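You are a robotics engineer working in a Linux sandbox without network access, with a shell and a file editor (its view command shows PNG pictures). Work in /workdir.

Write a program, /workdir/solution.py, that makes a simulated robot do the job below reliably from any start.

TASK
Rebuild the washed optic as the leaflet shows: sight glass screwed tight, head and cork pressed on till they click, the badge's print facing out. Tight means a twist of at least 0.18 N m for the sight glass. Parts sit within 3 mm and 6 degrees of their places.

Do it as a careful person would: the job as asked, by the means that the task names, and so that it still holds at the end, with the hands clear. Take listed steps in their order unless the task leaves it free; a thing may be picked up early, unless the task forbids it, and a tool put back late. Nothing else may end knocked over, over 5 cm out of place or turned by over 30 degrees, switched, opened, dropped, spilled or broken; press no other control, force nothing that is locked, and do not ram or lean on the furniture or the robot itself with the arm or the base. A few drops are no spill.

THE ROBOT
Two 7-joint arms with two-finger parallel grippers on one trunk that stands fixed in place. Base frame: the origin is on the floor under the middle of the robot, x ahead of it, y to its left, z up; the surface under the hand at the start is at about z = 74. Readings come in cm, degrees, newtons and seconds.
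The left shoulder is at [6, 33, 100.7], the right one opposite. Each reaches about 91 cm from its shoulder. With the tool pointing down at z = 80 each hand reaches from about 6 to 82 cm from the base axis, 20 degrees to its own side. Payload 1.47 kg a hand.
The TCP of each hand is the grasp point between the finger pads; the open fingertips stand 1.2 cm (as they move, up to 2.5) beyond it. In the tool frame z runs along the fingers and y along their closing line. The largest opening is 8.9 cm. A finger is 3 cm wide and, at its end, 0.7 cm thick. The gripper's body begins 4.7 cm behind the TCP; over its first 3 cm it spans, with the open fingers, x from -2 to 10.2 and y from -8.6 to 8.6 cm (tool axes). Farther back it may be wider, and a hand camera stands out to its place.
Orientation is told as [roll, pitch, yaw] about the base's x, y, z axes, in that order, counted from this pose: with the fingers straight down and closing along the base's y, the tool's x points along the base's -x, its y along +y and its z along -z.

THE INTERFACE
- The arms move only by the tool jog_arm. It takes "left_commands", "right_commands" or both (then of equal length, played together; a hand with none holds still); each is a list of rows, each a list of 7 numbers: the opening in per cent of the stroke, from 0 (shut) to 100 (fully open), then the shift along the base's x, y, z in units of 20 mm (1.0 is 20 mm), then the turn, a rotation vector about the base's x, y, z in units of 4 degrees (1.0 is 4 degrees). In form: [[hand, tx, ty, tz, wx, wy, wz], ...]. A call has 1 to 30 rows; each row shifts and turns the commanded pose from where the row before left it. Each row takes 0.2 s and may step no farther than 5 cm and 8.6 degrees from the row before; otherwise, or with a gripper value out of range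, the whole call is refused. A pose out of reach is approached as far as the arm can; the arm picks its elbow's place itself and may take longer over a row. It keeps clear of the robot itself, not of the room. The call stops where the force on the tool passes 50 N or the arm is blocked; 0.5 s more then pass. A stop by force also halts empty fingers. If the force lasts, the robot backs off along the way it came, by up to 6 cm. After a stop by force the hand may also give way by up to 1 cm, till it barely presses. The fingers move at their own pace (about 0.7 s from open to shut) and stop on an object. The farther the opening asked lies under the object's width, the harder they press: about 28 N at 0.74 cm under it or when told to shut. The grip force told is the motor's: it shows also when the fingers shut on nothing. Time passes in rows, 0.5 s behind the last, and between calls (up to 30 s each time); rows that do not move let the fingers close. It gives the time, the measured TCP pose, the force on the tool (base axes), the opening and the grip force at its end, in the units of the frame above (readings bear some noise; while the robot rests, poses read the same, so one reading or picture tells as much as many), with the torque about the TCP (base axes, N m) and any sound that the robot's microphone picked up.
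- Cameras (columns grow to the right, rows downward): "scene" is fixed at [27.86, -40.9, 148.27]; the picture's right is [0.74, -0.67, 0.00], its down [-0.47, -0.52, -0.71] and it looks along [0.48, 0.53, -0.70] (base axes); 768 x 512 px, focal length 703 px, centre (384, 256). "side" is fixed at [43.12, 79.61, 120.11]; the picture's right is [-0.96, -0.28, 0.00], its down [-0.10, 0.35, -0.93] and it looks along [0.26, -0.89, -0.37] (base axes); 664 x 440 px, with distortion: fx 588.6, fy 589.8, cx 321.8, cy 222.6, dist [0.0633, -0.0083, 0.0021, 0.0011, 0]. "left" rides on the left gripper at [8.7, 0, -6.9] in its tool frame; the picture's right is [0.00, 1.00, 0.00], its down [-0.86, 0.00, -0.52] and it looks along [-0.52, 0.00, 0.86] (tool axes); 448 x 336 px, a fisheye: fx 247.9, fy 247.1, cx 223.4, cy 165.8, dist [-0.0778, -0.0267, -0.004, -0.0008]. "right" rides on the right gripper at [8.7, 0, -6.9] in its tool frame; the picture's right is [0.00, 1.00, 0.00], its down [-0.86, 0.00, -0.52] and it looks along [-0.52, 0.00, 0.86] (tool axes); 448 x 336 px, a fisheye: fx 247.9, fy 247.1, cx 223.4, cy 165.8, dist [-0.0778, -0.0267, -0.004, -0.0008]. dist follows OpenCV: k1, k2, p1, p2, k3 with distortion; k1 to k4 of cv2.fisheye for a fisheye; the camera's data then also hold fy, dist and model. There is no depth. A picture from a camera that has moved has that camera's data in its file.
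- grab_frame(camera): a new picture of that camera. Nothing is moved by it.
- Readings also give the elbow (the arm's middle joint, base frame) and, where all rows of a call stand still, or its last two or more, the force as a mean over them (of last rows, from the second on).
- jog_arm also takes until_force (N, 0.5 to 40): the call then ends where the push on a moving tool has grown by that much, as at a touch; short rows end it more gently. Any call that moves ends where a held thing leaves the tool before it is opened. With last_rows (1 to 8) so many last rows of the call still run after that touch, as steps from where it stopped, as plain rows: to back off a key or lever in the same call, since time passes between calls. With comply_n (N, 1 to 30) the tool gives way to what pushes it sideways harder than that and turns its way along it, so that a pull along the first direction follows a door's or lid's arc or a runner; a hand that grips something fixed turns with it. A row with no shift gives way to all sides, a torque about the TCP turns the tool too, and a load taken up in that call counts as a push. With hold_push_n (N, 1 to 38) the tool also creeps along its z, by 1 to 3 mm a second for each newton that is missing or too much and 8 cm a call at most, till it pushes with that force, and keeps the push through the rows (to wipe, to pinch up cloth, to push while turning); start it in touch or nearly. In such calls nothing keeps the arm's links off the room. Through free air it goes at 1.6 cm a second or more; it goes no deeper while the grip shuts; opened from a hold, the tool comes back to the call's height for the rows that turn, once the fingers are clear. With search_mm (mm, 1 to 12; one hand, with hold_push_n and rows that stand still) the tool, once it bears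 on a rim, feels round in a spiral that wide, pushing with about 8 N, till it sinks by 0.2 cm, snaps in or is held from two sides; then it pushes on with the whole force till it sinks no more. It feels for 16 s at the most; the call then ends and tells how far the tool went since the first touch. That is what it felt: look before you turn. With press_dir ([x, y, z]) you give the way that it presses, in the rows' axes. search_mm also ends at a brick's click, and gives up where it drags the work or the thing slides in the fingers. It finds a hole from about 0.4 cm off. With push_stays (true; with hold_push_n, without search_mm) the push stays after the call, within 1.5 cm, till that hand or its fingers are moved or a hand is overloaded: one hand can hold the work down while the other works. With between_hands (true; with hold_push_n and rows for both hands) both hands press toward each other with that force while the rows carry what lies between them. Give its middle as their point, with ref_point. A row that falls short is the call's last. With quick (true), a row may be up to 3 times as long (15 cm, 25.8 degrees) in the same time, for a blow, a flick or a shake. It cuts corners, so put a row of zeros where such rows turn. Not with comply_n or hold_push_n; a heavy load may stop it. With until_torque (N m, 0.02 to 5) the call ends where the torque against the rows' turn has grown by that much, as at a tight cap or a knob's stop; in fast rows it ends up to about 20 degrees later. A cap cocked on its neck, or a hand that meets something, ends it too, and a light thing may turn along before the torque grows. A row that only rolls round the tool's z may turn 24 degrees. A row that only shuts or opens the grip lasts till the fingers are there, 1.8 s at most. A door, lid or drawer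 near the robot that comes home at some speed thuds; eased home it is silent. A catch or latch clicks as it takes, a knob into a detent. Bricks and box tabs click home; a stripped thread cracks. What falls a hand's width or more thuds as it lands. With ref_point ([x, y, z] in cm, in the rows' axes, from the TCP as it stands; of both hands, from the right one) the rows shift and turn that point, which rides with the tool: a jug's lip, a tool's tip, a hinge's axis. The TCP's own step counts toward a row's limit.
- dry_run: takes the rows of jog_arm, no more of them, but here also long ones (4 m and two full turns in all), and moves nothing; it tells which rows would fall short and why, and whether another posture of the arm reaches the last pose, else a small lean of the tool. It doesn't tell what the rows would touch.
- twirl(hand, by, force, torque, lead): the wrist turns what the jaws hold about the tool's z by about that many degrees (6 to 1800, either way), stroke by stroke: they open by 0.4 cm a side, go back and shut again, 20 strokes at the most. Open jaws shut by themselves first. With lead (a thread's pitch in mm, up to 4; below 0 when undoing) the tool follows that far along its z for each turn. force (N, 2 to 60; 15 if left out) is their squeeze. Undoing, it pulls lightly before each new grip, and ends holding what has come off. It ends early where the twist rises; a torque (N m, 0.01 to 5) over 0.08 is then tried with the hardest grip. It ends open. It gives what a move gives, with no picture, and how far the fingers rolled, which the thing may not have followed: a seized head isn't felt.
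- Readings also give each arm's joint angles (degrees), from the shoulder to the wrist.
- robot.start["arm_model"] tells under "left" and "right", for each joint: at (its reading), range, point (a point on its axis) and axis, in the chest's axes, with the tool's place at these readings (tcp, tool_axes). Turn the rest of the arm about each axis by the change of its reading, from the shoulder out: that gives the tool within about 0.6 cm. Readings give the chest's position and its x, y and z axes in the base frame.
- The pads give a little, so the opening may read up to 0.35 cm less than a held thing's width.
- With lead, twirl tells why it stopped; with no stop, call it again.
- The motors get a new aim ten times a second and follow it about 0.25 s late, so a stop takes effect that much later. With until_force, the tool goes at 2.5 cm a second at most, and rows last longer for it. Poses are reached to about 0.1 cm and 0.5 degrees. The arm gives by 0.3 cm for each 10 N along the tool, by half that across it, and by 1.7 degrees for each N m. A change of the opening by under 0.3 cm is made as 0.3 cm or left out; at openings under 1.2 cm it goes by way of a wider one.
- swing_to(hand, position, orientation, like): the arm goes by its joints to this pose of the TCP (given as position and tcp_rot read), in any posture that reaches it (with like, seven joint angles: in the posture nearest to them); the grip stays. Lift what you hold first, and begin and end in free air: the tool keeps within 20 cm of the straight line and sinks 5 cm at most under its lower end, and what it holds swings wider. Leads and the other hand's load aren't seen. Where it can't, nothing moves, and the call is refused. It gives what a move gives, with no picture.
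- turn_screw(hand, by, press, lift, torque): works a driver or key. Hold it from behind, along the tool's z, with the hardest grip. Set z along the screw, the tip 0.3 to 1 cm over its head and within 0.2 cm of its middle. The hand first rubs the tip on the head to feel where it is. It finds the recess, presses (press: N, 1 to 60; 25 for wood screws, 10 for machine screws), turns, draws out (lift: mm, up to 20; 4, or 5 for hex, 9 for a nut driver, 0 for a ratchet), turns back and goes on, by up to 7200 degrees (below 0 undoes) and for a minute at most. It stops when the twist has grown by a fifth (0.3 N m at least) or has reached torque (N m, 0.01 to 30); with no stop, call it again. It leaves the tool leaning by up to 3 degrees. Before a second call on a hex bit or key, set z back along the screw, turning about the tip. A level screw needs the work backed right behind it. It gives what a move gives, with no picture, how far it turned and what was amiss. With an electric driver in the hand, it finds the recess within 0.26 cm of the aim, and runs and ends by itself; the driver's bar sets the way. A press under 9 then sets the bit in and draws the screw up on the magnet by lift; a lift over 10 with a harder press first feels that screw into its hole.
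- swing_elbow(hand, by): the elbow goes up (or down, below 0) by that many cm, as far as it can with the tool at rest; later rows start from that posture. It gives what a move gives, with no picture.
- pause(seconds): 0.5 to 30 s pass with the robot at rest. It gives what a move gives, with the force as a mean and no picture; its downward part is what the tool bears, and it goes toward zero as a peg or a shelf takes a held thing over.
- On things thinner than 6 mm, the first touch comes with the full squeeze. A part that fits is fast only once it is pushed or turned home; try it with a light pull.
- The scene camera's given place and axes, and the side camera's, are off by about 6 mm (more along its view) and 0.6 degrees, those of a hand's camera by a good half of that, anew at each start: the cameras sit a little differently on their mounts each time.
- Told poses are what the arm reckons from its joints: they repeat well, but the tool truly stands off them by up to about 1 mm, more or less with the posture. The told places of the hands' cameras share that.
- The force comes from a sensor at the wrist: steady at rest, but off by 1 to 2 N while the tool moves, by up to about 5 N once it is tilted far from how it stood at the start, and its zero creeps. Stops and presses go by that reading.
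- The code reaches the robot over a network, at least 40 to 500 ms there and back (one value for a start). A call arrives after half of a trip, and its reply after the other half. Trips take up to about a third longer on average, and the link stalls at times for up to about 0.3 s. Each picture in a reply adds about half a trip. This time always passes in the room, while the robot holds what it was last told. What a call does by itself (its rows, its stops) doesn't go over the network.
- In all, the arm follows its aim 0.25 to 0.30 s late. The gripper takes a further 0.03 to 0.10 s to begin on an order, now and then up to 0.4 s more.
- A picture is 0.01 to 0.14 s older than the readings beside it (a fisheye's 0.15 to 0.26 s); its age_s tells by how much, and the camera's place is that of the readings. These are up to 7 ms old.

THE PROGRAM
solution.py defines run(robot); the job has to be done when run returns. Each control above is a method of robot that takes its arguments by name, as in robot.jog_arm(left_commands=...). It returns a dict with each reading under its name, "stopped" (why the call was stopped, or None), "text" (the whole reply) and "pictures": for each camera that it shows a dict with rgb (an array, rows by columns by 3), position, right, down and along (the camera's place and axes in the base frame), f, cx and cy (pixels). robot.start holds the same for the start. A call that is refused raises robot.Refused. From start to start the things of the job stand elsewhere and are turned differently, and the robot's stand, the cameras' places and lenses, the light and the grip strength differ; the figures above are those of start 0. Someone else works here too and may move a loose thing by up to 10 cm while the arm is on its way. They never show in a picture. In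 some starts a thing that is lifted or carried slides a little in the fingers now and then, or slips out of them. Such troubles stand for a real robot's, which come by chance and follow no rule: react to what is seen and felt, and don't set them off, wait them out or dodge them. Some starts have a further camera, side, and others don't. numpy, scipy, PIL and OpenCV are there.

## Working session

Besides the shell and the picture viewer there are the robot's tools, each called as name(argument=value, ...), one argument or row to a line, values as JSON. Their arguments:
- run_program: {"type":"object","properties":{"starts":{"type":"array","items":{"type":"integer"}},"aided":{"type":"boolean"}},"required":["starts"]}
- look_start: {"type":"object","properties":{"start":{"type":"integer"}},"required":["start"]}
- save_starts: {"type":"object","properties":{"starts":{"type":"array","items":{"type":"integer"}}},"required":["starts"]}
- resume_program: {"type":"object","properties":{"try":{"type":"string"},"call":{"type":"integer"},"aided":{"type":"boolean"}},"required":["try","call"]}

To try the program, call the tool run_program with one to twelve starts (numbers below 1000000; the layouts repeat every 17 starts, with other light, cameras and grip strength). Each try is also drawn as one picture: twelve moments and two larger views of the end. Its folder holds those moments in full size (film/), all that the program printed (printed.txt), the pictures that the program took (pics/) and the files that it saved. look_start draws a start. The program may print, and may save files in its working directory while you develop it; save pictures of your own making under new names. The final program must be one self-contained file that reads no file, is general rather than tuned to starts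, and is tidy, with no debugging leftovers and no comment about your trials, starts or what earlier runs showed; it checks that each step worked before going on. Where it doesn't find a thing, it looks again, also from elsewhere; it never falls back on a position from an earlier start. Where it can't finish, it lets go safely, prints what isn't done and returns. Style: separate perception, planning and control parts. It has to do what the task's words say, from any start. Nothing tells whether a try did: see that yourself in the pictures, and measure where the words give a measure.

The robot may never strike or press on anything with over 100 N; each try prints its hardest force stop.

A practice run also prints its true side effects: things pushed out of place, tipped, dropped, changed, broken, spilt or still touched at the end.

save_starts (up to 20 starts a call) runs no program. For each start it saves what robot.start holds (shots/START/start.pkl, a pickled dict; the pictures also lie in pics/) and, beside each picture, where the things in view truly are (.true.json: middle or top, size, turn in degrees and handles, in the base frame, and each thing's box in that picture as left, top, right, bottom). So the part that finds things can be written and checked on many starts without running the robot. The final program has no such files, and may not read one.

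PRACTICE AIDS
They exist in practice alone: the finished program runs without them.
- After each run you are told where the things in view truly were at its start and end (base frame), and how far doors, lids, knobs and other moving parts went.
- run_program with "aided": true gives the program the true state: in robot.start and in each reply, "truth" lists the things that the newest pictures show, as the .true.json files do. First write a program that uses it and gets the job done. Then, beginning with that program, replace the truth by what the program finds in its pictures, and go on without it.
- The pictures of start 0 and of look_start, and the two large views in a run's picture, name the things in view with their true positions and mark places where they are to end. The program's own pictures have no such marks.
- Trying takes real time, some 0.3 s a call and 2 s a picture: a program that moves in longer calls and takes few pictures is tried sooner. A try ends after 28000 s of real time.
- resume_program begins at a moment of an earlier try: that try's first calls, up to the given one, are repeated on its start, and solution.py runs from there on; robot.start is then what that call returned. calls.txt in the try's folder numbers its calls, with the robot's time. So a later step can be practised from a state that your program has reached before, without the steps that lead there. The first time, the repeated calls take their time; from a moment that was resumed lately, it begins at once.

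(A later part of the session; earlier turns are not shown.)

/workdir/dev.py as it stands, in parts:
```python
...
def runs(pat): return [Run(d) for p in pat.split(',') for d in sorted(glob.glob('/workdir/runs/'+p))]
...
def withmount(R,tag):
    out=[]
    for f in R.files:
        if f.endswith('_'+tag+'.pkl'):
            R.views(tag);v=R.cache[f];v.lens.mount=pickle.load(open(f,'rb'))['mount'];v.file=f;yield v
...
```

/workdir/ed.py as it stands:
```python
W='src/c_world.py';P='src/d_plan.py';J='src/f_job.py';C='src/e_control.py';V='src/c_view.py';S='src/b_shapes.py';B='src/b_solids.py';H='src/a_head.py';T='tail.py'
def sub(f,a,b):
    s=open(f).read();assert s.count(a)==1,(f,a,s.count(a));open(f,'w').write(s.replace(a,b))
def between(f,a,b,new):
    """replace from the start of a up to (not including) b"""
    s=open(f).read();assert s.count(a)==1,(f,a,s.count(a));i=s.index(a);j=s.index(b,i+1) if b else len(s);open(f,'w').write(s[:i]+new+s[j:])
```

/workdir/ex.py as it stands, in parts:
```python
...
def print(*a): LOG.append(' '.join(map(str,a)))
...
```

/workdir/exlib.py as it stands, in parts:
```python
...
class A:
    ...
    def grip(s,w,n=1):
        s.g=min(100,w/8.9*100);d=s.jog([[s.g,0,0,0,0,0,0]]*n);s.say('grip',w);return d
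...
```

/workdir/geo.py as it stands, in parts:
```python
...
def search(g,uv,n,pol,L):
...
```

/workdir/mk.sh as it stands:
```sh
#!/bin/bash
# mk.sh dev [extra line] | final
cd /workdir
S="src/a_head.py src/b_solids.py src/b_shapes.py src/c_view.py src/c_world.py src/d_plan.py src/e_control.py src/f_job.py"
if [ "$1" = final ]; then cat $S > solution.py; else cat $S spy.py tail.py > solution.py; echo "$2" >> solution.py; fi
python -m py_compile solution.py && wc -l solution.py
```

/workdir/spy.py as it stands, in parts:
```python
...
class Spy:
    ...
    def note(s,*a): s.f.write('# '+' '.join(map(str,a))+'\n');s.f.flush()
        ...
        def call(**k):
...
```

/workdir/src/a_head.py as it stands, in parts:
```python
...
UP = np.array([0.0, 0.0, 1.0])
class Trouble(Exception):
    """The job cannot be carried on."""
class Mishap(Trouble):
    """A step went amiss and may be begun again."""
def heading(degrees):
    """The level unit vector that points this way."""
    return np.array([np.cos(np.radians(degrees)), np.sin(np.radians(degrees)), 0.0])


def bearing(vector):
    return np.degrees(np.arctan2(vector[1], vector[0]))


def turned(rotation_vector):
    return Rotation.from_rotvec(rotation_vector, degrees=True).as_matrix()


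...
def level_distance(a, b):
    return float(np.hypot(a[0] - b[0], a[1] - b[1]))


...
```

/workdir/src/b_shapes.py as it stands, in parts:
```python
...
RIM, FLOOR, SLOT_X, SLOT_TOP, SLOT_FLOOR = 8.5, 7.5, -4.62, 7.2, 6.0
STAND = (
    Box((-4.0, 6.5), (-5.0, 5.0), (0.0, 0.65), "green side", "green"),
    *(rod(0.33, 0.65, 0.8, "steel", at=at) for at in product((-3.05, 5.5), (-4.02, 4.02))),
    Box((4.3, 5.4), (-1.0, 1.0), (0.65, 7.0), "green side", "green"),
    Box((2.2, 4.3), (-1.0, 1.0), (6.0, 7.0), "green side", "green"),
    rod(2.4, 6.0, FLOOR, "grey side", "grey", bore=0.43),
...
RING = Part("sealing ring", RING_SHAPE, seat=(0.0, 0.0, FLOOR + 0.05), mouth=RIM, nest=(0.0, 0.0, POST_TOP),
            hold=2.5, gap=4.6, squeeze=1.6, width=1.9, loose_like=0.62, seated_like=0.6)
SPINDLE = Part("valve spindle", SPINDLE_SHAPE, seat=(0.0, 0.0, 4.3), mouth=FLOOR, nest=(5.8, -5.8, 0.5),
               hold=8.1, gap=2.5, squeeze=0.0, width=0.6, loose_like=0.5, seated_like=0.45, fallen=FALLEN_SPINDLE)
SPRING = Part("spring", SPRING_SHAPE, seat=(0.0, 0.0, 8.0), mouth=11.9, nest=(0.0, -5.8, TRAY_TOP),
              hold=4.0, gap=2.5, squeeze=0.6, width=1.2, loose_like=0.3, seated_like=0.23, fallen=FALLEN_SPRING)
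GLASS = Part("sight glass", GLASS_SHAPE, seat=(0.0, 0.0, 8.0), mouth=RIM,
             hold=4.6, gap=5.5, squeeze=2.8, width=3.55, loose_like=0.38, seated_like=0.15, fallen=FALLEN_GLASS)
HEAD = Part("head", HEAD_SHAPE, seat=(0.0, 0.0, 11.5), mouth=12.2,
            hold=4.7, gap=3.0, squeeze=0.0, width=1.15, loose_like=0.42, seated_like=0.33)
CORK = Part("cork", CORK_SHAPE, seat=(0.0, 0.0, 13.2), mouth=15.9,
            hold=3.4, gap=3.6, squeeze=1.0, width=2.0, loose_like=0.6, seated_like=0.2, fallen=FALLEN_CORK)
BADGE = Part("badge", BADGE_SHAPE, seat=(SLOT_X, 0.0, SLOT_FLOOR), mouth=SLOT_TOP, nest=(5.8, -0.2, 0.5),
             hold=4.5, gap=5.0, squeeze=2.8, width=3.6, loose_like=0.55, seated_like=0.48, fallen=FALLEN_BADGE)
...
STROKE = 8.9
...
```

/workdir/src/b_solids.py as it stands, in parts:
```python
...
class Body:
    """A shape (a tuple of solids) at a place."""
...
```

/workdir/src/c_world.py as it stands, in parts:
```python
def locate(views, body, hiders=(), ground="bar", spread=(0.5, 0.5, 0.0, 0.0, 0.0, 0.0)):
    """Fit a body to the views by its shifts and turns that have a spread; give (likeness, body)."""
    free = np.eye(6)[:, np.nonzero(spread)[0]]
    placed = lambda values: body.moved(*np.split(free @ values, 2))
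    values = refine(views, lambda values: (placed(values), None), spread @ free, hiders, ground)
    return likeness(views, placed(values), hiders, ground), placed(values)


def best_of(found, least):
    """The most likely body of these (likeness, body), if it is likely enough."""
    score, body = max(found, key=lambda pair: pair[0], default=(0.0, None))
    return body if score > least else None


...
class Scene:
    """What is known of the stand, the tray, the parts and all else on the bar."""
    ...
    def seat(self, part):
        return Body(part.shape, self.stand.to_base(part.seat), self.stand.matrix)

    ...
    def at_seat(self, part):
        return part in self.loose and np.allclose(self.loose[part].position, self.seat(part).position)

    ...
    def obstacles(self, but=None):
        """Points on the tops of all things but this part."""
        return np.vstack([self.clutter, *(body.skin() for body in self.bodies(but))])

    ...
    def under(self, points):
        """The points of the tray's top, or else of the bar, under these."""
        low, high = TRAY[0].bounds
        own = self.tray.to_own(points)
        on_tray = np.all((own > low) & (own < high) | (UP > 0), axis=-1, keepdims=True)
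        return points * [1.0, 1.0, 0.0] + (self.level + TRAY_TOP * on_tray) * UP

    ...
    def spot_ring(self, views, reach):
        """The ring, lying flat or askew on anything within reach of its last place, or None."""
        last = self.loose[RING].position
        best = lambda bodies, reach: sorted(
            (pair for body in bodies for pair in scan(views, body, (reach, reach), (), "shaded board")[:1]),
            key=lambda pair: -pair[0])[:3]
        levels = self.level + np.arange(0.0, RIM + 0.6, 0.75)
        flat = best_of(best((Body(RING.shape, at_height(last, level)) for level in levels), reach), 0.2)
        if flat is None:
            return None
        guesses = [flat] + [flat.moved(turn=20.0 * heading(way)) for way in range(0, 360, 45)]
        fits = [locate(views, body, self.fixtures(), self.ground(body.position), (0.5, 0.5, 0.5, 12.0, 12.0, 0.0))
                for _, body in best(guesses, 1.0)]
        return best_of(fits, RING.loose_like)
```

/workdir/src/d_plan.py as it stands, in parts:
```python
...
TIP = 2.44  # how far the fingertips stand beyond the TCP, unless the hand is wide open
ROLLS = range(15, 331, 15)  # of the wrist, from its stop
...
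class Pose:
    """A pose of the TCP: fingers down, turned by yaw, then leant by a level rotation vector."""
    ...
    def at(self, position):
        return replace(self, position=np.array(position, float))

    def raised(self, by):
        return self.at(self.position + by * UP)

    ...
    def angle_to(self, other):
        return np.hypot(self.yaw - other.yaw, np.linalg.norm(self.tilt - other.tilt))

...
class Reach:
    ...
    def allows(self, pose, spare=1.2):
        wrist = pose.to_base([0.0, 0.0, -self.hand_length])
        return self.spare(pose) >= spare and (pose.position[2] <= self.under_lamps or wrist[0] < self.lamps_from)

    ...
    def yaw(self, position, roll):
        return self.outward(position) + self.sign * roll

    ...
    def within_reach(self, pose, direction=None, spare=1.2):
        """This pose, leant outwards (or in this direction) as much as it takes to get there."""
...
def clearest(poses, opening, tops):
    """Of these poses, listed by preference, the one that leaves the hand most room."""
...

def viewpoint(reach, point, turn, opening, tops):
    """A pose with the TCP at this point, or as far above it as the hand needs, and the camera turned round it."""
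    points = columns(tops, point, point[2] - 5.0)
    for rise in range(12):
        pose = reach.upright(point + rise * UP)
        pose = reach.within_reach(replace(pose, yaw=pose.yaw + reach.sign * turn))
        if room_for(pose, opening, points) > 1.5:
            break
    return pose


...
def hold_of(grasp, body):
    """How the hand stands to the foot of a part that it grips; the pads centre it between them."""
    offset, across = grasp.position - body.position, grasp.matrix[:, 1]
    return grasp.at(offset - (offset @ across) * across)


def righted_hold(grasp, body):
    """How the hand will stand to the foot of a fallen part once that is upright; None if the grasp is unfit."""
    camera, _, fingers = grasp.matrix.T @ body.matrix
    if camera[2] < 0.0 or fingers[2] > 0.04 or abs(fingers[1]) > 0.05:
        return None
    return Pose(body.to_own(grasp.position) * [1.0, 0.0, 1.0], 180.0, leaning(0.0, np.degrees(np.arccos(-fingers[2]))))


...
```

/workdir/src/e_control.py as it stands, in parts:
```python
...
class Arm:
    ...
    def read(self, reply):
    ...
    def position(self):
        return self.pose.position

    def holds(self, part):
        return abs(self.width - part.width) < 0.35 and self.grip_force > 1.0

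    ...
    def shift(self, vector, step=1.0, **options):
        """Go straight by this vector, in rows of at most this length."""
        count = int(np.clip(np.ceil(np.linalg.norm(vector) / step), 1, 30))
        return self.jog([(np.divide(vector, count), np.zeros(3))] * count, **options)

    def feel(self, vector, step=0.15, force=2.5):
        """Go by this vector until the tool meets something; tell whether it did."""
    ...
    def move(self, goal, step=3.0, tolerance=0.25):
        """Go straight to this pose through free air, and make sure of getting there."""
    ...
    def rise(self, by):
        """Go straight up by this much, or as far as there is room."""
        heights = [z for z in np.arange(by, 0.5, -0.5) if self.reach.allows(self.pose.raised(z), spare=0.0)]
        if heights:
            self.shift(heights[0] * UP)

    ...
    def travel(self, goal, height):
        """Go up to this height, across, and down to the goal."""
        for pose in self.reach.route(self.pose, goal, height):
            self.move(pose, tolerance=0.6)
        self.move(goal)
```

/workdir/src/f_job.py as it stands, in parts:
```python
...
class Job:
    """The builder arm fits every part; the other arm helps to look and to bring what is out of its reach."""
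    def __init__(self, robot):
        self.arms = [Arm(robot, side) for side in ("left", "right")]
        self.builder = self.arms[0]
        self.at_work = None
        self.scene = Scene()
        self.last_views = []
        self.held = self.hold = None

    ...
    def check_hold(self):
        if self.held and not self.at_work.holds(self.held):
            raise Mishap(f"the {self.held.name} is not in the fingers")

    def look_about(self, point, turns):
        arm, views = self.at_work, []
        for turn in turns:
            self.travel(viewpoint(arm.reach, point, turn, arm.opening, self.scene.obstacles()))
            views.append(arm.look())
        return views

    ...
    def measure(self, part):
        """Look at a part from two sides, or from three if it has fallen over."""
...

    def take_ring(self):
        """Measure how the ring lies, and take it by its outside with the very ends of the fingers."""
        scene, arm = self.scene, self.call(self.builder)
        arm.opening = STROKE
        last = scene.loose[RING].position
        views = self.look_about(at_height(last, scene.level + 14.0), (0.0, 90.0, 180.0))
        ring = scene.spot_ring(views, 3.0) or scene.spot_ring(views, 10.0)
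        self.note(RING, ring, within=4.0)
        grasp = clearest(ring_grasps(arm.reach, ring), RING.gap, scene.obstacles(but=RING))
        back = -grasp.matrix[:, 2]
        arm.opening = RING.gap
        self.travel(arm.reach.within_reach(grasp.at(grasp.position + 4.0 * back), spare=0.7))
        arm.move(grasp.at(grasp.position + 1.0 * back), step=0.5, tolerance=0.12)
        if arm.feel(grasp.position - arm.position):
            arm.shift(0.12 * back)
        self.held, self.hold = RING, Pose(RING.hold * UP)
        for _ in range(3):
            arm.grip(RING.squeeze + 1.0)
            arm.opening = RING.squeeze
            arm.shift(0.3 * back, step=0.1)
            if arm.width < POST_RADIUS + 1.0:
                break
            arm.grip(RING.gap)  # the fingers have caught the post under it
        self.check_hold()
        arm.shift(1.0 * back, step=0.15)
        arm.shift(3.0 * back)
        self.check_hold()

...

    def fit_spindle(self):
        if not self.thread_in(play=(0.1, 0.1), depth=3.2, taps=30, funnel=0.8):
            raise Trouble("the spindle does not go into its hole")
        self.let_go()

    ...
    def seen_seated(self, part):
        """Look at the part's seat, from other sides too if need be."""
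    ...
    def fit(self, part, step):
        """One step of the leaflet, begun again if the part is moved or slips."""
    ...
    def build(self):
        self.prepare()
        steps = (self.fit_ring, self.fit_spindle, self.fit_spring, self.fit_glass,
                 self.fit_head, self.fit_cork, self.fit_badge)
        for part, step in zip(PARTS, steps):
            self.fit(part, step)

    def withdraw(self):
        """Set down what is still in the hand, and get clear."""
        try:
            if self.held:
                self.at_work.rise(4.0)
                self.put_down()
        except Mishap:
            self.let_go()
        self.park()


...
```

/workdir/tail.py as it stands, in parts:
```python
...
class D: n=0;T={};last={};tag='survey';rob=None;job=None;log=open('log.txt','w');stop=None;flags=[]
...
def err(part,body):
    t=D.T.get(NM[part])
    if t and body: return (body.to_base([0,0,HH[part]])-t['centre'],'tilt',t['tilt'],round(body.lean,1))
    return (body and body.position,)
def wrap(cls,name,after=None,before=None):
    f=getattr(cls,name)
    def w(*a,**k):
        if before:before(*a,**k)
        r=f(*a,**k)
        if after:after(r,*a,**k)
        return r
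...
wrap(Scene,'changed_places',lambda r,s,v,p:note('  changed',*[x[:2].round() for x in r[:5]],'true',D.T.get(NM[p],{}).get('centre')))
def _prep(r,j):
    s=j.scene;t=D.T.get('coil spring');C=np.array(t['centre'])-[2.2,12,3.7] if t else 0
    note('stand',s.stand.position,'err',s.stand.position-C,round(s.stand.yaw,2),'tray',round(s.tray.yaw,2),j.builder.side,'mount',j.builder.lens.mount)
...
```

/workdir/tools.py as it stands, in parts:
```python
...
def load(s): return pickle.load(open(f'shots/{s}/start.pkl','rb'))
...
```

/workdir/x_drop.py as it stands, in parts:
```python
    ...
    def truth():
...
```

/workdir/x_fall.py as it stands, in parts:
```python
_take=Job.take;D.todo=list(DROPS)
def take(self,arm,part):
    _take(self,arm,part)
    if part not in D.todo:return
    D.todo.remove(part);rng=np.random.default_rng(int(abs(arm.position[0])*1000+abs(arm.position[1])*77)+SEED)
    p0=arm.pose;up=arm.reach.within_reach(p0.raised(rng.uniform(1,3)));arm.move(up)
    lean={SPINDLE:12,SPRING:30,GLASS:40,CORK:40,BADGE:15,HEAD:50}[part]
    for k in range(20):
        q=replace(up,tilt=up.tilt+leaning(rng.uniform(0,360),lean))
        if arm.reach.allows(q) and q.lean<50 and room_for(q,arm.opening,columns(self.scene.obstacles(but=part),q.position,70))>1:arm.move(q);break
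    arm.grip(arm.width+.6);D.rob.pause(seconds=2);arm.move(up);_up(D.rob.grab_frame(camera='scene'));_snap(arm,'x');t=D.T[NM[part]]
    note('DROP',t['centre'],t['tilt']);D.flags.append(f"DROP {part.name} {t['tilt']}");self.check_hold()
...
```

```bash
cd /workdir && cut -c1-170 runs/052_start6/log.txt | sed -n '3,40p'; echo; sed -n '/DROP/,$p' runs/052_start4/log.txt | cut -c1-170 | head -12;  awk '/not between/{c++} c<1' runs/052_start4/calls.log | tail -5 | cut -c1-230;  awk '/not between/{c++} c<1' runs/052_start6/calls.log | tail -5 | cut -c1-230
```

```text
103 STEP sealing ring
134   ring 3.0 [-0.    0.02  0.01] tilt 24 26.1 0.91
165   inhand over [ 0.33 -0.04  0.23] tilt 4 w 1.84 g 9.0 
173   seated True 0.69 (array([-0.09,  0.06,  0.31]), 15)
173 STEP valve spindle
184   spot 2.0 [0.01 0.07 0.09] tilt 0 0.0 0.79
199   took left yaw 78 lean 0 [-0.01 -0.03  8.19]
199   inhand lift [0.02 0.03 0.1 ] tilt 0 w 0.61 g 27.2 
208   inhand over [ 0.05 -0.    0.09] tilt 0 w 0.61 g 27.0 
225   seated True 0.59 (array([ 0.01, -0.04, -0.09]), 0)
225 STEP spring
236   spot 2.0 [-0.   -0.03  0.09] tilt 0 0.0 0.54
248   took left yaw 2 lean 0 [-0. -0.  4.]
248   inhand lift [-0.01 -0.03  0.13] tilt 0 w 1.19 g 28.0 
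257 DROP [70.7, 33.2, 74.6] 90
257 PRINT Once more: the spring is not in the fingers.
301   changed [61. 25.] [64. 20.] [70. 33.] true [70.7, 33.2, 74.6]
315   spot 2.5 None None
315   fallen [61.2 24.8] [] None
329   spot 2.5 None None
329   fallen [63.6 20. ] [] None
344   spot 2.5 [-0.7  -0.    0.99] tilt 90 0.0 0.39
344   fallen [70.  33.2] [(0.61, -179, 90)] [0.   0.04 0.09] tilt 90 90.0
369   fallen [70.7  33.24] [(0.71, 3, 90)] [-0.01  0.11  0.09] tilt 90 90.0
388   took left yaw 10 lean 0 [2.57 0.47 1.94]
388   inhand lift [-1.43  0.02  1.58] tilt 90 w 1.12 g 19.5 SLID
424   fallen [48.2  -6.51] [(0.64, -91, 90)] [-0.01  0.05  0.09] tilt 90 90.0
442 PRINT Once more: the spring is not between the fingers.
463   fallen [47.99 -6.45] [(0.31, 36, 90)] [-0.93 -0.62  0.09] tilt 90 90.0
463 PRINT Once more: the spring has been moved.
488   fallen [53.27 -8.12] [(0.5, 35, 90)] [0.03 0.05 0.09] tilt 90 90.0
511   took left yaw 180 lean 90 [-1.97  0.    2.61]
511   inhand lift [-0.13 -0.03  0.22] tilt 90 w 1.12 g 20.1 
519   inhand over [-0.04 -0.07  0.13] tilt 180 w 1.12 g 19.8 
542   seated True 0.45 (array([ 0.11,  0.06, -0.09]), 180)
542 PRINT Stopped: dev stop. Not fitted: sight glass, head, cork, badge.

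223 DROP [64.5, 4.5, 76.8] 90
223 PRINT Once more: the spring is not in the fingers.
262   changed [64.  5.] [58. 41.] [89. 34.] [83. 28.] true [64.5, 4.5, 76.8]
275   spot 2.5 None None
275   fallen [63.6  5.2] [(0.39, -147, 90)] [-0.    0.08  0.05] tilt 90 90.0
299   fallen [64.5   4.58] [(0.41, 33, 90)] [-0.02  0.09  0.05] tilt 90 90.0
327 PRINT Once more: the spring is not between the fingers.
349   fallen [64.48  4.59] [(0.41, -147, 90)] [-0.13  0.08  0.05] tilt 90 90.0
368 PRINT Once more: the spring is not between the fingers.
391   fallen [64.37  4.58] [(0.43, 32, 90)] [-0.06  0.12  0.05] tilt 90 90.0
418 PRINT Once more: the spring is not between the fingers.
439   fallen [64.44  4.62] [(0.45, 33, 90)] [-0.1   0.12  0.05] tilt 90 90.0
194 316s l jog_ 1r g2.50 d[-0.0,0.03,0.16] t[0.0,0.0,0.0]  -> [65.39,5.2,82.89] [0.0,0.1,-147.1] F[0.0,0.5,0.0] w2.48 g0.1 
195 318s l jog_ 8r g2.50 d[0.01,-0.01,-3.5] t[0.0,0.0,0.0] {'until_force': 4.0} -> [65.38,5.18,79.35] [0.0,0.1,-147.1] F[-0.2,0.2,-0.4] w2.48 g0.1 
196 320s l jog_ 6r g2.50 d[0.02,0.01,-0.56] t[0.0,0.0,0.0] {'until_force': 2.5} -> [65.4,5.17,78.77] [0.0,0.1,-147.1] F[0.2,-0.1,0.2] w2.48 g0.1 
197 325s l jog_ 1r g0.60 d[0.0,0.0,0.0] t[0.0,0.0,0.0]  -> [65.25,5.44,78.77] [-0.5,-0.1,-147.1] F[-4.5,3.6,2.0] w1.65 g28.1 
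198 327s l jog_ 1r g2.50 d[0.0,0.0,0.0] t[0.0,0.0,0.0]  -> [65.25,5.44,78.77] [-0.5,-0.1,-147.1] F[-0.2,0.1,-0.3] w2.51 g0.0 
232 435s l jog_ 5r g2.50 d[0.02,0.04,-1.01] t[0.0,0.0,0.0]  -> [48.02,-7.52,80.64] [0.1,0.1,88.7] F[0.3,0.2,0.4] w2.52 g0.2 
233 437s l jog_ 7r g2.50 d[-0.05,-0.03,-3.41] t[0.0,0.0,0.0] {'until_force': 4.0} -> [47.93,-7.45,77.26] [0.1,0.1,88.7] F[0.2,0.3,0.3] w2.52 g0.1 
234 439s l jog_ 7r g2.50 d[0.04,-0.1,-0.63] t[0.0,0.0,0.0] {'until_force': 2.5} -> [48.0,-7.6,76.62] [0.1,0.1,88.7] F[0.2,0.3,0.3] w2.52 g0.0 
235 441s l jog_ 1r g0.60 d[0.0,0.0,0.0] t[0.0,0.0,0.0]  -> [48.0,-7.6,76.64] [0.1,0.1,88.7] F[0.0,0.3,0.3] w0.68 g0.0 
236 442s l jog_ 1r g2.50 d[0.0,0.0,0.0] t[0.0,0.0,0.0]  -> [48.01,-7.59,76.64] [0.1,0.1,88.7] F[0.0,0.2,0.3] w2.48 g0.0 
```

```bash
cd /workdir && python - <<'E'
import glob,re,collections
o=[]
for f in sorted(glob.glob('runs/0[2-5][0-9]_*/log.txt')):
    if f<'runs/022':continue
    p=None;rg=ih=''
    for l in open(f):
        if 'STEP' in l:p=l.split('STEP')[1].strip()
        if p!='sealing ring':continue
        if '  ring' in l:rg=re.sub(r'\s+',' ',l.split('ring')[1])[4:]
        if 'inhand over' in l:ih=re.sub(r'\s+',' ',l.split('over')[1]).split(' w ')[0]
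        m=re.search(r'seated (\w+) ([-\d.]+) (.*)',l)
        if m:o.append((float(m[2]),f[5:-8].replace('_start',':'),rg,'|',ih,'|',re.sub(r'\s+|array','',m[3])))
o.sort()
for x in o[:16]:print(*x)
print(len(o))
import numpy as np
v=[[float(a) for a in re.findall(r'-?[\d.]+',x[4])[:3]] for x in o if '[' in x[4]];v=np.array(v);print(np.sort(v[:,0]).round(2))
E
```

```text
0.61 022:10  [-0.12 0.04 0.1 ] tilt 0 1.3 0.86  |  [-0.15 0.03 0.29] tilt 0 | (([-0.01,0.1,-0.02]),0)
0.66 033:48  [0.04 0.01 0.03] tilt 0 0.9 0.87  |  [ 0.07 -0.03 0.08] tilt 0 | (([-0.08,0.11,-0.04]),0)
0.67 033:25  [0.12 0.05 0.06] tilt 23 24.3 0.88  |  [ 0.41 -0.02 0.2 ] tilt 5 | (([-0.16,-0.02,0.33]),15)
0.68 042:59  [0.06 0.03 0.04] tilt 23 23.5 0.89  |  [0.37 0.07 0.11] tilt 4 | (([-0.23,-0.,0.46]),18)
0.69 024:23  [-0.03 0.09 -0.04] tilt 24 26.9 0.91  |  [ 0.49 -0.02 -0.15] tilt 2 | (([-0.08,-0.08,0.45]),15)
0.69 052:6  [-0. 0.02 0.01] tilt 24 26.1 0.91  |  [ 0.33 -0.04 0.23] tilt 4 | (([-0.09,0.06,0.31]),15)
0.71 023:16  [ 0.16 0.03 -0. ] tilt 0 0.8 0.85  |  [ 0.21 -0.08 0.09] tilt 0 | (([-0.14,-0.03,-0.1]),0)
0.73 028:39  [-0. -0.01 -0.13] tilt 17 17.3 0.88  |  [ 0.07 0.11 -0.11] tilt 3 | (([0.08,0.04,0.04]),0)
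0.73 042:29  [ 0.12 -0.02 -0.12] tilt 21 21.4 0.89  |  [ 0.25 0.03 -0.09] tilt 3 | (([-0.06,0.12,0.04]),0)
0.73 042:33  [ 0.08 0.02 -0.02] tilt 0 0.4 0.88  |  [ 0.13 -0.07 -0.01] tilt 0 | (([-0.03,0.06,0.]),0)
0.74 023:13  [-0.06 0.04 -0.01] tilt 0 1.3 0.85  |  [-0.07 0.03 0.08] tilt 0 | (([0.11,0.01,-0.03]),0)
0.75 023:11  [-0.01 0.06 -0.05] tilt 0 0.7 0.91  |  [-0.04 0.05 0.18] tilt 0 | (([-0.01,0.07,-0.02]),0)
0.75 023:8  [ 0.06 -0.02 -0. ] tilt 23 24.2 0.88  |  [ 0.14 0.02 -0.03] tilt 4 | (([0.14,0.05,-0.02]),0)
0.75 024:19  [-0.07 0.05 -0.15] tilt 25 25.8 0.9  |  [ 0.32 -0.03 -0.19] tilt 5 | (([0.04,0.04,-0.01]),0)
0.75 024:32  [ 0.02 -0. -0.11] tilt 22 24.0 0.89  |  [ 0.16 -0.01 -0.21] tilt 12 | (([0.02,0.01,0.06]),0)
0.76 024:18  [ 0.01 -0. -0.09] tilt 21 21.0 0.89  |  [-0.2 0.04 0.11] tilt 3 | (([0.04,0.03,0.03]),0)
58
[-0.35 -0.22 -0.21 -0.2  -0.2  -0.15 -0.14 -0.13 -0.11 -0.1  -0.07 -0.07
 -0.07 -0.07 -0.06 -0.05 -0.04 -0.04 -0.03 -0.03 -0.02 -0.02 -0.01 -0.01
  0.    0.    0.    0.    0.    0.01  0.01  0.01  0.01  0.02  0.03  0.03
  0.03  0.04  0.04  0.07  0.07  0.07  0.09  0.11  0.12  0.13  0.13  0.14
  0.16  0.17  0.19  0.21  0.25  0.32  0.33  0.37  0.41  0.49]
```

```bash
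cd /workdir && cat > t17.py <<'E'
from dev import *
import re
for d in sorted(glob.glob('runs/0[2-5][0-9]_*')):
    if d<'runs/022' or not os.path.exists(d+'/log.txt'):continue
    L=open(d+'/log.txt').read().split('STEP valve')[0];m=re.findall(r'ring [\d.]+ \[.*?\] tilt (\d+)',L);ih=re.findall(r'inhand over \[(.*?)\] tilt (\d+)',L)
    if not(m and ih):continue
    C=open(d+'/calls.log').read().split('STEP valve')[0].split('\n');g=[l for l in C if ' g2.60 ' in l]
    if not g or int(m[-1])<4:continue
    rot=eval(re.findall(r'-> \[.*?\] (\[.*?\])',g[-1])[0]);M=Rotation.from_euler('xyz',rot,degrees=True).as_matrix()@np.diag([-1,1,-1]);o=[float(a) for a in ih[-1][0].split()]
    fs=sorted(glob.glob(d+'/l*seen_seated.pkl'));T=[]
    for f in fs:
        t=pickle.load(open(f,'rb'))['truth'];t=t['things'] if isinstance(t,dict) else t
        T+=[x['tilt'] for x in t if x['name']=='sealing ring']
    print(d[5:],'tilt',m[-1],'x up' if M[2,0]>0 else 'x dn','to high',round(o[0]*np.sign(M[2,0]),2),'z',o[2],T)
E
python t17.py | sort -k3,3n
```

```text
028_start36 tilt 7 x dn to high 0.03 z 0.1 [0, 0, 0, 0, 0, 0, 0]
049_start2 tilt 7 x dn to high 0.02 z 0.01 [0]
050_start2 tilt 7 x dn to high -0.01 z -0.02 [0]
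051_start2 tilt 7 x dn to high 0.05 z -0.03 [0, 0, 0, 0, 0, 0, 0]
028_start41 tilt 11 x up to high 0.02 z 0.13 [0, 0, 0, 0, 0, 0, 0]
028_start39 tilt 17 x up to high 0.07 z -0.11 [0, 0, 0, 0, 0, 0, 0]
049_start5 tilt 17 x up to high 0.04 z -0.04 [0]
050_start5 tilt 17 x up to high 0.13 z 0.02 [0]
051_start5 tilt 17 x up to high 0.12 z 0.06 [0, 0, 0, 0, 0, 0, 0, 0, 0]
028_start35 tilt 21 x up to high -0.2 z -0.39 [0, 0, 0, 0, 0, 0, 0]
033_start46 tilt 21 x dn to high -0.0 z -0.11 [0, 0, 0, 0, 0, 0, 0]
042_start29 tilt 21 x dn to high -0.25 z -0.09 [0, 0, 0, 0, 0, 0, 0]
052_start1 tilt 21 x up to high -0.22 z -0.1 [0, 0, 0]
033_start43 tilt 22 x up to high -0.13 z 0.04 [0, 0, 0]
042_start43 tilt 22 x up to high -0.21 z -0.05 [0, 0, 0, 0, 0, 0, 0]
028_start42 tilt 23 x dn to high -0.19 z 0.13 [0, 0, 0, 0, 0, 0, 0]
033_start25 tilt 23 x dn to high -0.41 z 0.2 [15, 15, 15, 0, 0, 0, 0]
042_start59 tilt 23 x dn to high -0.37 z 0.11 [18, 18, 18, 0, 0, 0, 0]
028_start40 tilt 24 x dn to high -0.11 z -0.02 [0, 0, 0, 0, 0, 0, 0]
052_start6 tilt 24 x dn to high -0.33 z 0.23 [15, 15, 15]
033_start49 tilt 180 x dn to high 0.0 z 0.02 [180, 180, 180, 180, 180, 180, 180]
```

```bash
cd /workdir && cat > t18.py <<'E'
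from dev import *
import re
o=[]
for R in runs('028_*,033_*,042_*,05*,024_start23'):
    vs=list(withmount(R,'ring_seen_seated'))
    if not vs:continue
    L=open(R.d+'/log.txt').read();m=re.search(r'stand \[(.*?)\] err \[.*?\] ([-\d.]+)',L);st=Body(STAND,np.array(m[1].split(),float),turned(float(m[2])*UP))
    s=Scene();s.stand=st;seat=s.seat(RING);a,b=locate(vs[-1:],seat,[st],'grey',(.2,.2,.3,10,10,0));t=vs[-1].truth['sealing ring']
    o.append((round(b.lean,1),R.start,t['tilt'],round(a,2),round(b.position[2]-seat.position[2],2)))
print(sorted(o))
E
python t18.py | sed 's/np.float64//g'
```

```text
[((0.2), 45, 0, 0.85, (-0.16)), ((0.3), 33, 0, 0.75, (-0.05)), ((0.3), 42, 0, 0.86, (-0.14)), ((0.4), 31, 0, 0.86, (-0.11)), ((0.4), 37, 0, 0.85, (-0.14)), ((0.5), 1, 0, 0.86, (-0.14)), ((0.5), 4, 0, 0.87, (-0.15)), ((0.5), 5, 0, 0.84, (-0.13)), ((0.5), 28, 0, 0.83, (-0.07)), ((0.5), 30, 0, 0.86, (-0.14)), ((0.6), 29, 0, 0.78, (-0.15)), ((0.6), 41, 0, 0.87, (-0.14)), ((0.6), 44, 0, 0.79, (-0.1)), ((0.6), 48, 0, 0.73, (-0.13)), ((0.7), 11, 0, 0.76, (-0.01)), ((0.7), 35, 0, 0.82, (-0.11)), ((0.8), 28, 0, 0.87, (-0.07)), ((0.8), 36, 0, 0.75, (0.02)), ((0.8), 51, 0, 0.84, (-0.07)), ((1.0), 49, 180, 0.82, (-0.1)), ((1.1), 2, 0, 0.88, (-0.08)), ((1.1), 43, 0, 0.88, (-0.06)), ((1.1), 46, 0, 0.81, (-0.06)), ((1.2), 38, 0, 0.82, (-0.16)), ((1.2), 40, 0, 0.83, (-0.17)), ((1.3), 5, 0, 0.84, (-0.13)), ((1.3), 27, 0, 0.81, (-0.08)), ((1.3), 47, 0, 0.76, (-0.02)), ((1.3), 50, 0, 0.81, (-0.08)), ((1.4), 2, 0, 0.84, (-0.09)), ((1.4), 43, 0, 0.88, (-0.07)), ((1.5), 39, 0, 0.77, (-0.09)), ((15.3), 6, 15, 0.76, (0.51)), ((15.7), 23, 15, 0.75, (0.63)), ((16.0), 25, 15, 0.76, (0.58)), ((18.4), 59, 18, 0.76, (0.7))]
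```

```bash
cd /workdir && python - <<'E'
import glob,re,collections,numpy as np
S=collections.defaultdict(list)
for f in sorted(glob.glob('runs/0[2-5][0-9]_*/log.txt')):
    if f<'runs/023':continue
    p=None
    for l in open(f):
        if 'STEP' in l:p=l.split('STEP')[1].strip()
        m=re.search(r'seated True [-\d.]+ \(array\(\[(.*?)\]\), (\d+)',l)
        if m:
            e=np.array(m[1].split(','),float);t=int(m[2]);S[p].append((round(float(np.linalg.norm(e)),2),min(t,180-t),f[5:-8].replace('_start',':')))
for p,v in S.items():print(p,len(v),sorted(v)[-3:],sorted(v,key=lambda x:x[1])[-3:])
E
python - <<'E'
import sys;sys.path.insert(0,'/workdir')
import os;os.chdir('/workdir')
from ed import *
sub(W,'''        return best_of(fits, RING.loose_like)''','''        return best_of(fits, RING.loose_like)

    def ring_in_cup(self, views):
        return locate(views, self.seat(RING), [self.stand], "grey", (0.2, 0.2, 0.3, 10.0, 10.0, 0.0))[1]''')
sub(J,'''    def fit_spindle(self):''','''    def flatten_ring(self):
        """Measure how the ring lies in the cup, and pat down a side that has caught on the rim."""
        arm, above = self.builder, self.scene.stand.position + (RIM + TIP + 3.5) * UP
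        for _ in range(4):
            arm.opening = STROKE
            ring = self.scene.ring_in_cup(self.look_about(above, (0.0,)))
            if ring.lean < 5.0:
                return
            arm.opening = 3.0
            roll = arm.reach.roll(above, bearing(ring.axis) + 90.0) % 180.0
            arm.move(Pose(above - 2.0 * UP, arm.reach.yaw(above, max(roll, ROLLS[0]))))
            arm.feel(-2.0 * UP, force=6.0)
            arm.shift(3.0 * UP)
        raise Trouble("the sealing ring does not lie flat")

    def fit_spindle(self):''')
between(J,"        steps = (self.fit_ring","    def withdraw",'''        self.fit(RING, self.fit_ring)
        self.flatten_ring()
        self.fit(SPINDLE, self.fit_spindle)
        self.fit(SPRING, self.fit_spring)
        self.fit(GLASS, self.fit_glass)
        self.fit(HEAD, self.fit_head)
        self.fit(CORK, self.fit_cork)
        self.fit(BADGE, self.fit_badge)

''')
sub(T,"def _prep(r,j):","wrap(Scene,'ring_in_cup',lambda r,s,v:(note('  incup',*err(RING,r)),r.lean>5 and D.flags.append(f'ring lean {r.lean:.0f}')))\ndef _prep(r,j):")
E
cat > x_pat.py <<'E'
_tr=Job.take_ring
def tr(self):
    _tr(self);rng=np.random.default_rng(int(abs(self.builder.position[0])*1000))
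    self.hold=self.hold.at(self.hold.position+rng.uniform(.35,.6)*heading(rng.uniform(0,360)));note('BIAS',self.hold.position)
Job.take_ring=tr;D.stop=SPINDLE
E
./mk.sh dev "$(cat x_pat.py)"
```

```text
sealing ring 55 [(0.37, 15, '033:25'), (0.46, 15, '024:23'), (0.51, 18, '042:59')] [(0.37, 15, '033:25'), (0.33, 15, '052:6'), (0.51, 18, '042:59')]
valve spindle 49 [(0.16, 0, '024:22'), (0.17, 0, '023:16'), (0.18, 0, '028:42')] [(0.02, 0, '052:1'), (0.13, 0, '052:4'), (0.1, 0, '052:6')]
spring 48 [(0.18, 0, '033:50'), (0.18, 0, '033:51'), (0.19, 0, '023:14')] [(0.13, 0, '051:5'), (0.16, 0, '052:1'), (0.15, 0, '052:6')]
sight glass 44 [(0.13, 0, '028:35'), (0.13, 0, '033:46'), (0.17, 0, '023:16')] [(0.05, 0, '051:11'), (0.12, 0, '051:2'), (0.04, 0, '051:5')]
head 43 [(0.13, 0, '033:46'), (0.17, 0, '023:16'), (0.18, 2, '042:30')] [(0.09, 1, '033:25'), (0.02, 1, '033:28'), (0.18, 2, '042:30')]
cork 42 [(0.13, 0, '028:35'), (0.13, 0, '033:46'), (0.17, 0, '023:16')] [(0.05, 0, '051:11'), (0.12, 0, '051:2'), (0.04, 0, '051:5')]
badge 41 [(0.15, 0, '033:46'), (0.16, 0, '023:16'), (8.18, 90, '051:5')] [(0.07, 1, '028:41'), (0.05, 1, '042:31'), (8.18, 90, '051:5')]
None 1 [(0.1, 0, '027:11')] [(0.1, 0, '027:11')]
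1870 solution.py
```

run_program(
  starts=[6,25,11,2,3],
  aided=true,
)

```text
start 6: the program ran to its end; ended at 201 s after 98 calls; force stops 0; side effects: none; picture: runs/053_start6/film.png
truly, at the start (base frame, cm): sealing ring middle [62.9, 25.4, 77.1], turned 97.0 degrees; valve spindle middle [69.5, 20.0, 78.3], turned 90.0 degrees; coil spring middle [63.7, 20.0, 77.7], turned 90.0 degrees; measure badge middle [69.5, 25.6, 76.2], turned -90.0 degrees; sight glass middle [50.4, 11.3, 76.1], turned -24.0 degrees; optic head middle [76.8, 28.2, 76.2], turned 33.0 degrees; cork sleeve middle [75.5, -0.5, 75.2], turned 165.0 degrees; thumb nut middle [62.0, 55.0, 91.2], turned -90.0 degrees; tasting glass middle [58.0, -20.5, 77.5], turned 90.0 degrees; top cover middle [62.0, 60.0, 90.5], turned -90.0 degrees; steel barrel middle [62.0, 60.0, 83.7], turned -90.0 degrees; tasting glass middle [66.8, -20.5, 77.5], turned 90.0 degrees; piston middle [62.0, 60.0, 87.6], turned -90.0 degrees; thumb nut middle [62.0, 65.0, 91.2], turned -90.0 degrees; valve cage middle [62.0, 60.0, 78.7], turned -90.0 degrees; scrap tray middle [76.5, 41.0, 75.3], turned -90.0 degrees
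truly, at the end (base frame, cm): sealing ring middle [61.4, 8.0, 81.8], turned 68.0 degrees; valve spindle middle [69.5, 20.0, 78.3], turned 90.0 degrees; coil spring middle [63.7, 20.0, 77.7], turned 90.0 degrees; measure badge middle [69.5, 25.6, 76.2], turned -90.0 degrees; sight glass middle [50.4, 11.3, 76.1], turned -24.0 degrees; optic head middle [76.8, 28.2, 76.2], turned 33.0 degrees; cork sleeve middle [75.5, -0.5, 75.2], turned 165.0 degrees; thumb nut middle [62.0, 55.0, 91.2], turned -90.0 degrees; top cover middle [62.0, 60.0, 90.5], turned -90.0 degrees; steel barrel middle [62.0, 60.0, 83.7], turned -90.0 degrees
200s taps {} ['ring lean 18', 'Stopped: dev stop. Not fitted: valve spindle, spring, sight glass, head, cork, badge.']

start 25: the program ran to its end; ended at 179 s after 94 calls; force stops 0; side effects: none; picture: runs/053_start25/film.png
truly, at the start (base frame, cm): sealing ring middle [58.7, 6.8, 77.1], turned 79.0 degrees; valve spindle middle [64.5, 0.0, 78.3], turned 90.0 degrees; coil spring middle [58.7, 0.0, 77.7], turned 90.0 degrees; measure badge middle [64.5, 5.6, 76.2], turned -90.0 degrees; sight glass middle [67.8, -5.4, 76.1], turned 64.0 degrees; optic head middle [68.1, -15.6, 76.2], turned 18.0 degrees; cork sleeve middle [51.0, -3.4, 75.2], turned 94.0 degrees; thumb nut middle [57.0, 35.0, 91.2], turned -90.0 degrees; top cover middle [57.0, 40.0, 90.5], turned -90.0 degrees; thumb nut middle [57.0, 45.0, 91.2], turned -90.0 degrees; steel barrel middle [57.0, 40.0, 83.7], turned -90.0 degrees; piston middle [57.0, 40.0, 87.6], turned -90.0 degrees; tasting glass middle [53.0, -40.5, 77.5], turned 90.0 degrees; scrap tray middle [71.5, 21.0, 75.3], turned -90.0 degrees; tasting glass middle [61.8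, -40.5, 77.5], turned 90.0 degrees
truly, at the end (base frame, cm): sealing ring middle [56.5, -12.0, 81.8], turned 148.0 degrees; valve spindle middle [64.5, 0.0, 78.3], turned 90.0 degrees; coil spring middle [58.7, 0.0, 77.7], turned 90.0 degrees; measure badge middle [64.5, 5.6, 76.2], turned -90.0 degrees; sight glass middle [67.8, -5.4, 76.1], turned 64.0 degrees; optic head middle [68.1, -15.6, 76.2], turned 18.0 degrees; cork sleeve middle [51.0, -3.4, 75.2], turned 94.0 degrees; thumb nut middle [57.0, 45.0, 91.2], turned -90.0 degrees; top cover middle [57.0, 40.0, 90.5], turned -90.0 degrees; thumb nut middle [57.0, 35.0, 91.2], turned -90.0 degrees; steel barrel middle [57.0, 40.0, 83.7], turned -90.0 degrees; piston middle [57.0, 40.0, 87.6], turned -90.0 degrees; tasting glass middle [53.0, -40.5, 77.5], turned 90.0 degrees; valve cage middle [57.0, 40.0, 78.7], turned -90.0 degrees
179s taps {} ['Stopped: dev stop. Not fitted: valve spindle, spring, sight glass, head, cork, badge.']

start 11: the program ran to its end; ended at 189 s after 98 calls; force stops 0; side effects: none; picture: runs/053_start11/film.png
truly, at the start (base frame, cm): sealing ring middle [58.7, 20.8, 77.2], turned 90.0 degrees; valve spindle middle [64.5, 15.0, 78.3], turned 90.0 degrees; coil spring middle [58.7, 15.0, 77.7], turned 90.0 degrees; measure badge middle [64.5, 20.6, 76.2], turned -90.0 degrees; sight glass middle [73.6, 0.9, 76.1], turned -109.0 degrees; optic head middle [74.3, 19.9, 76.2], turned -13.0 degrees; cork sleeve middle [53.2, -10.8, 75.2], turned -93.0 degrees; thumb nut middle [57.0, 50.0, 91.2], turned -90.0 degrees; top cover middle [57.0, 55.0, 90.5], turned -90.0 degrees; tasting glass middle [53.0, -25.5, 77.5], turned 90.0 degrees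; steel barrel middle [57.0, 55.0, 83.7], turned -90.0 degrees; piston middle [57.0, 55.0, 87.6], turned -90.0 degrees; thumb nut middle [57.0, 60.0, 91.2], turned -90.0 degrees; tasting glass middle [61.8, -25.5, 77.5], turned 90.0 degrees
truly, at the end (base frame, cm): sealing ring middle [56.5, 3.1, 81.8], turned 89.0 degrees; valve spindle middle [64.5, 15.0, 78.3], turned 90.0 degrees; coil spring middle [58.7, 15.0, 77.7], turned 90.0 degrees; measure badge middle [64.5, 20.6, 76.2], turned -90.0 degrees; sight glass middle [73.6, 0.9, 76.1], turned -109.0 degrees; optic head middle [74.3, 19.9, 76.2], turned -13.0 degrees; cork sleeve middle [53.2, -10.8, 75.2], turned -93.0 degrees; thumb nut middle [57.0, 50.0, 91.2], turned -90.0 degrees; thumb nut middle [57.0, 60.0, 91.2], turned -90.0 degrees; top cover middle [57.0, 55.0, 90.5], turned -90.0 degrees; steel barrel middle [57.0, 55.0, 83.7], turned -90.0 degrees; piston middle [57.0, 55.0, 87.6], turned -90.0 degrees; flight board middle [56.0, -50.0, 75.1], turned -90.0 degrees
189s taps {} ['ring lean 14', 'Stopped: dev stop. Not fitted: valve spindle, spring, sight glass, head, cork, badge.']

start 2: the program ran to its end; ended at 156 s after 91 calls; force stops 0; side effects: none; picture: runs/053_start2/film.png
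truly, at the start (base frame, cm): sealing ring middle [59.3, 20.7, 77.2], turned 83.0 degrees; valve spindle middle [64.5, 15.0, 78.3], turned 90.0 degrees; coil spring middle [58.7, 15.0, 77.7], turned 90.0 degrees; measure badge middle [64.5, 20.6, 76.2], turned -90.0 degrees; sight glass middle [47.0, -1.8, 76.1], turned -75.0 degrees; optic head middle [59.3, -10.9, 76.2], turned -157.0 degrees; cork sleeve middle [58.6, -5.2, 75.2], turned 92.0 degrees; tasting glass middle [53.0, -25.5, 77.5], turned 90.0 degrees; tasting glass middle [61.8, -25.5, 77.5], turned 90.0 degrees; tasting glass middle [70.6, -25.5, 77.5], turned 90.0 degrees; red miniature middle [70.5, -34.0, 79.3], turned -90.0 degrees; thumb nut middle [57.0, 50.0, 91.2], turned -90.0 degrees
truly, at the end (base frame, cm): sealing ring middle [56.5, 3.1, 81.8], turned -76.0 degrees; valve spindle middle [64.5, 15.0, 78.3], turned 90.0 degrees; coil spring middle [58.7, 15.0, 77.7], turned 90.0 degrees; measure badge middle [64.5, 20.6, 76.2], turned -90.0 degrees; sight glass middle [47.0, -1.8, 76.1], turned -75.0 degrees; optic head middle [59.3, -10.9, 76.2], turned -157.0 degrees; cork sleeve middle [58.6, -5.2, 75.2], turned 92.0 degrees; thumb nut middle [57.0, 50.0, 91.2], turned -90.0 degrees; thumb nut middle [57.0, 60.0, 91.2], turned -90.0 degrees; top cover middle [57.0, 55.0, 90.5], turned -90.0 degrees; steel barrel middle [57.0, 55.0, 83.7], turned -90.0 degrees; piston middle [57.0, 55.0, 87.6], turned -90.0 degrees; valve cage middle [57.0, 55.0, 78.7], turned -90.0 degrees; flight board middle [56.0, -50.0, 75.1], turned -90.0 degrees
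156s taps {} ['Stopped: dev stop. Not fitted: valve spindle, spring, sight glass, head, cork, badge.']

start 3: the program ran to its end; ended at 195 s after 98 calls; force stops 0; side effects: none; picture: runs/053_start3/film.png
truly, at the start (base frame, cm): sealing ring middle [68.7, 20.8, 77.2], turned 90.0 degrees; valve spindle middle [74.5, 15.0, 78.3], turned 90.0 degrees; coil spring middle [68.7, 15.0, 77.7], turned 90.0 degrees; measure badge middle [74.5, 20.6, 76.2], turned -90.0 degrees; sight glass middle [60.4, -4.8, 76.1], turned 44.0 degrees; optic head middle [78.2, -1.0, 76.2], turned -165.0 degrees; cork sleeve middle [66.5, -13.8, 75.2], turned -28.0 degrees; thumb nut middle [67.0, 50.0, 91.2], turned -90.0 degrees
truly, at the end (base frame, cm): sealing ring middle [66.4, 3.0, 81.8], turned 84.0 degrees; valve spindle middle [74.5, 15.0, 78.3], turned 90.0 degrees; coil spring middle [68.7, 15.0, 77.7], turned 90.0 degrees; measure badge middle [74.5, 20.6, 76.2], turned -90.0 degrees; sight glass middle [60.4, -4.8, 76.1], turned 44.0 degrees; optic head middle [78.2, -1.0, 76.2], turned -165.0 degrees; cork sleeve middle [66.5, -13.8, 75.2], turned -28.0 degrees; thumb nut middle [67.0, 50.0, 91.2], turned -90.0 degrees; thumb nut middle [67.0, 60.0, 91.2], turned -90.0 degrees; top cover middle [67.0, 55.0, 90.5], turned -90.0 degrees
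195s taps {} ['ring lean 18', 'Stopped: dev stop. Not fitted: valve spindle, spring, sight glass, head, cork, badge.']
```

```bash
cd /workdir && python - <<'E'
from ed import *
sub(P,'''def viewpoint(''','''def untried(poses, missed):
    """Those of these poses that are unlike the ones that missed, or else all."""
    alike = lambda a, b: level_distance(a.position, b.position) < 0.35 and a.angle_to(b) < 25.0
    return [pose for pose in poses if not any(alike(pose, other) for other in missed)] or poses


def viewpoint(''')
between(J,"    def take(self","    def take_ring",'''    def close_on(self, part, grasp):
        """Go down to this grasp and shut the fingers; tell whether they hold the part."""
        arm, lies = self.at_work, self.scene.loose[part].lies
        self.travel(arm.reach.within_reach(grasp.raised(5.0), spare=0.7))
        arm.move(grasp.raised(4.0), step=0.25, tolerance=0.12)
        if arm.feel(grasp.raised(0.6 * lies).position - arm.position, step=0.5, force=4.0):
            return False
        if lies and arm.feel(grasp.position - arm.position, step=0.1):
            arm.shift(0.1 * UP)
        arm.grip(part.squeeze)
        if arm.holds(part):
            return True
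        arm.grip(part.gap)
        return False

    def take(self, arm, part):
        """Measure a part from close by, grip it and lift it. A fallen one is carried upright if the grasp allows."""
        scene = self.scene
        self.call(arm).opening = part.gap
        if not scene.at_seat(part):
            self.measure(part)
        body = scene.loose[part]
        options = (fallen_grasps if body.lies else grasps)(arm.reach, part, body)
        grasp = clearest(untried(options, self.missed), part.gap, scene.obstacles(but=part))
        if not self.close_on(part, grasp):
            self.missed.append(grasp)
            raise Mishap(f"the fingers have missed the {part.name}")
        grasp = grasp.at(arm.position)
        self.held, self.hold = part, hold_of(grasp, body)
        if arm.feel(1.0 * UP, step=0.3, force=10.0) and arm.holds(part):
            raise Mishap(f"the {part.name} does not come up")
        arm.rise(4.0)
        self.check_hold()
        if body.lies and (arm is self.builder or not part.nest) and righted_hold(grasp, body):
            self.hold, scene.loose[part] = righted_hold(grasp, body), Body(part.shape, scene.under(body.middle))

''')
sub(J,"        self.last_views = []\n","        self.last_views, self.missed = [], []\n")
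E
./mk.sh dev "DROPS=[SPINDLE];SEED=3;D.stop=SPRING
$(cat x_fall.py | sed 's/SPINDLE:12/SPINDLE:3/')"
```

```text
1893 solution.py
```

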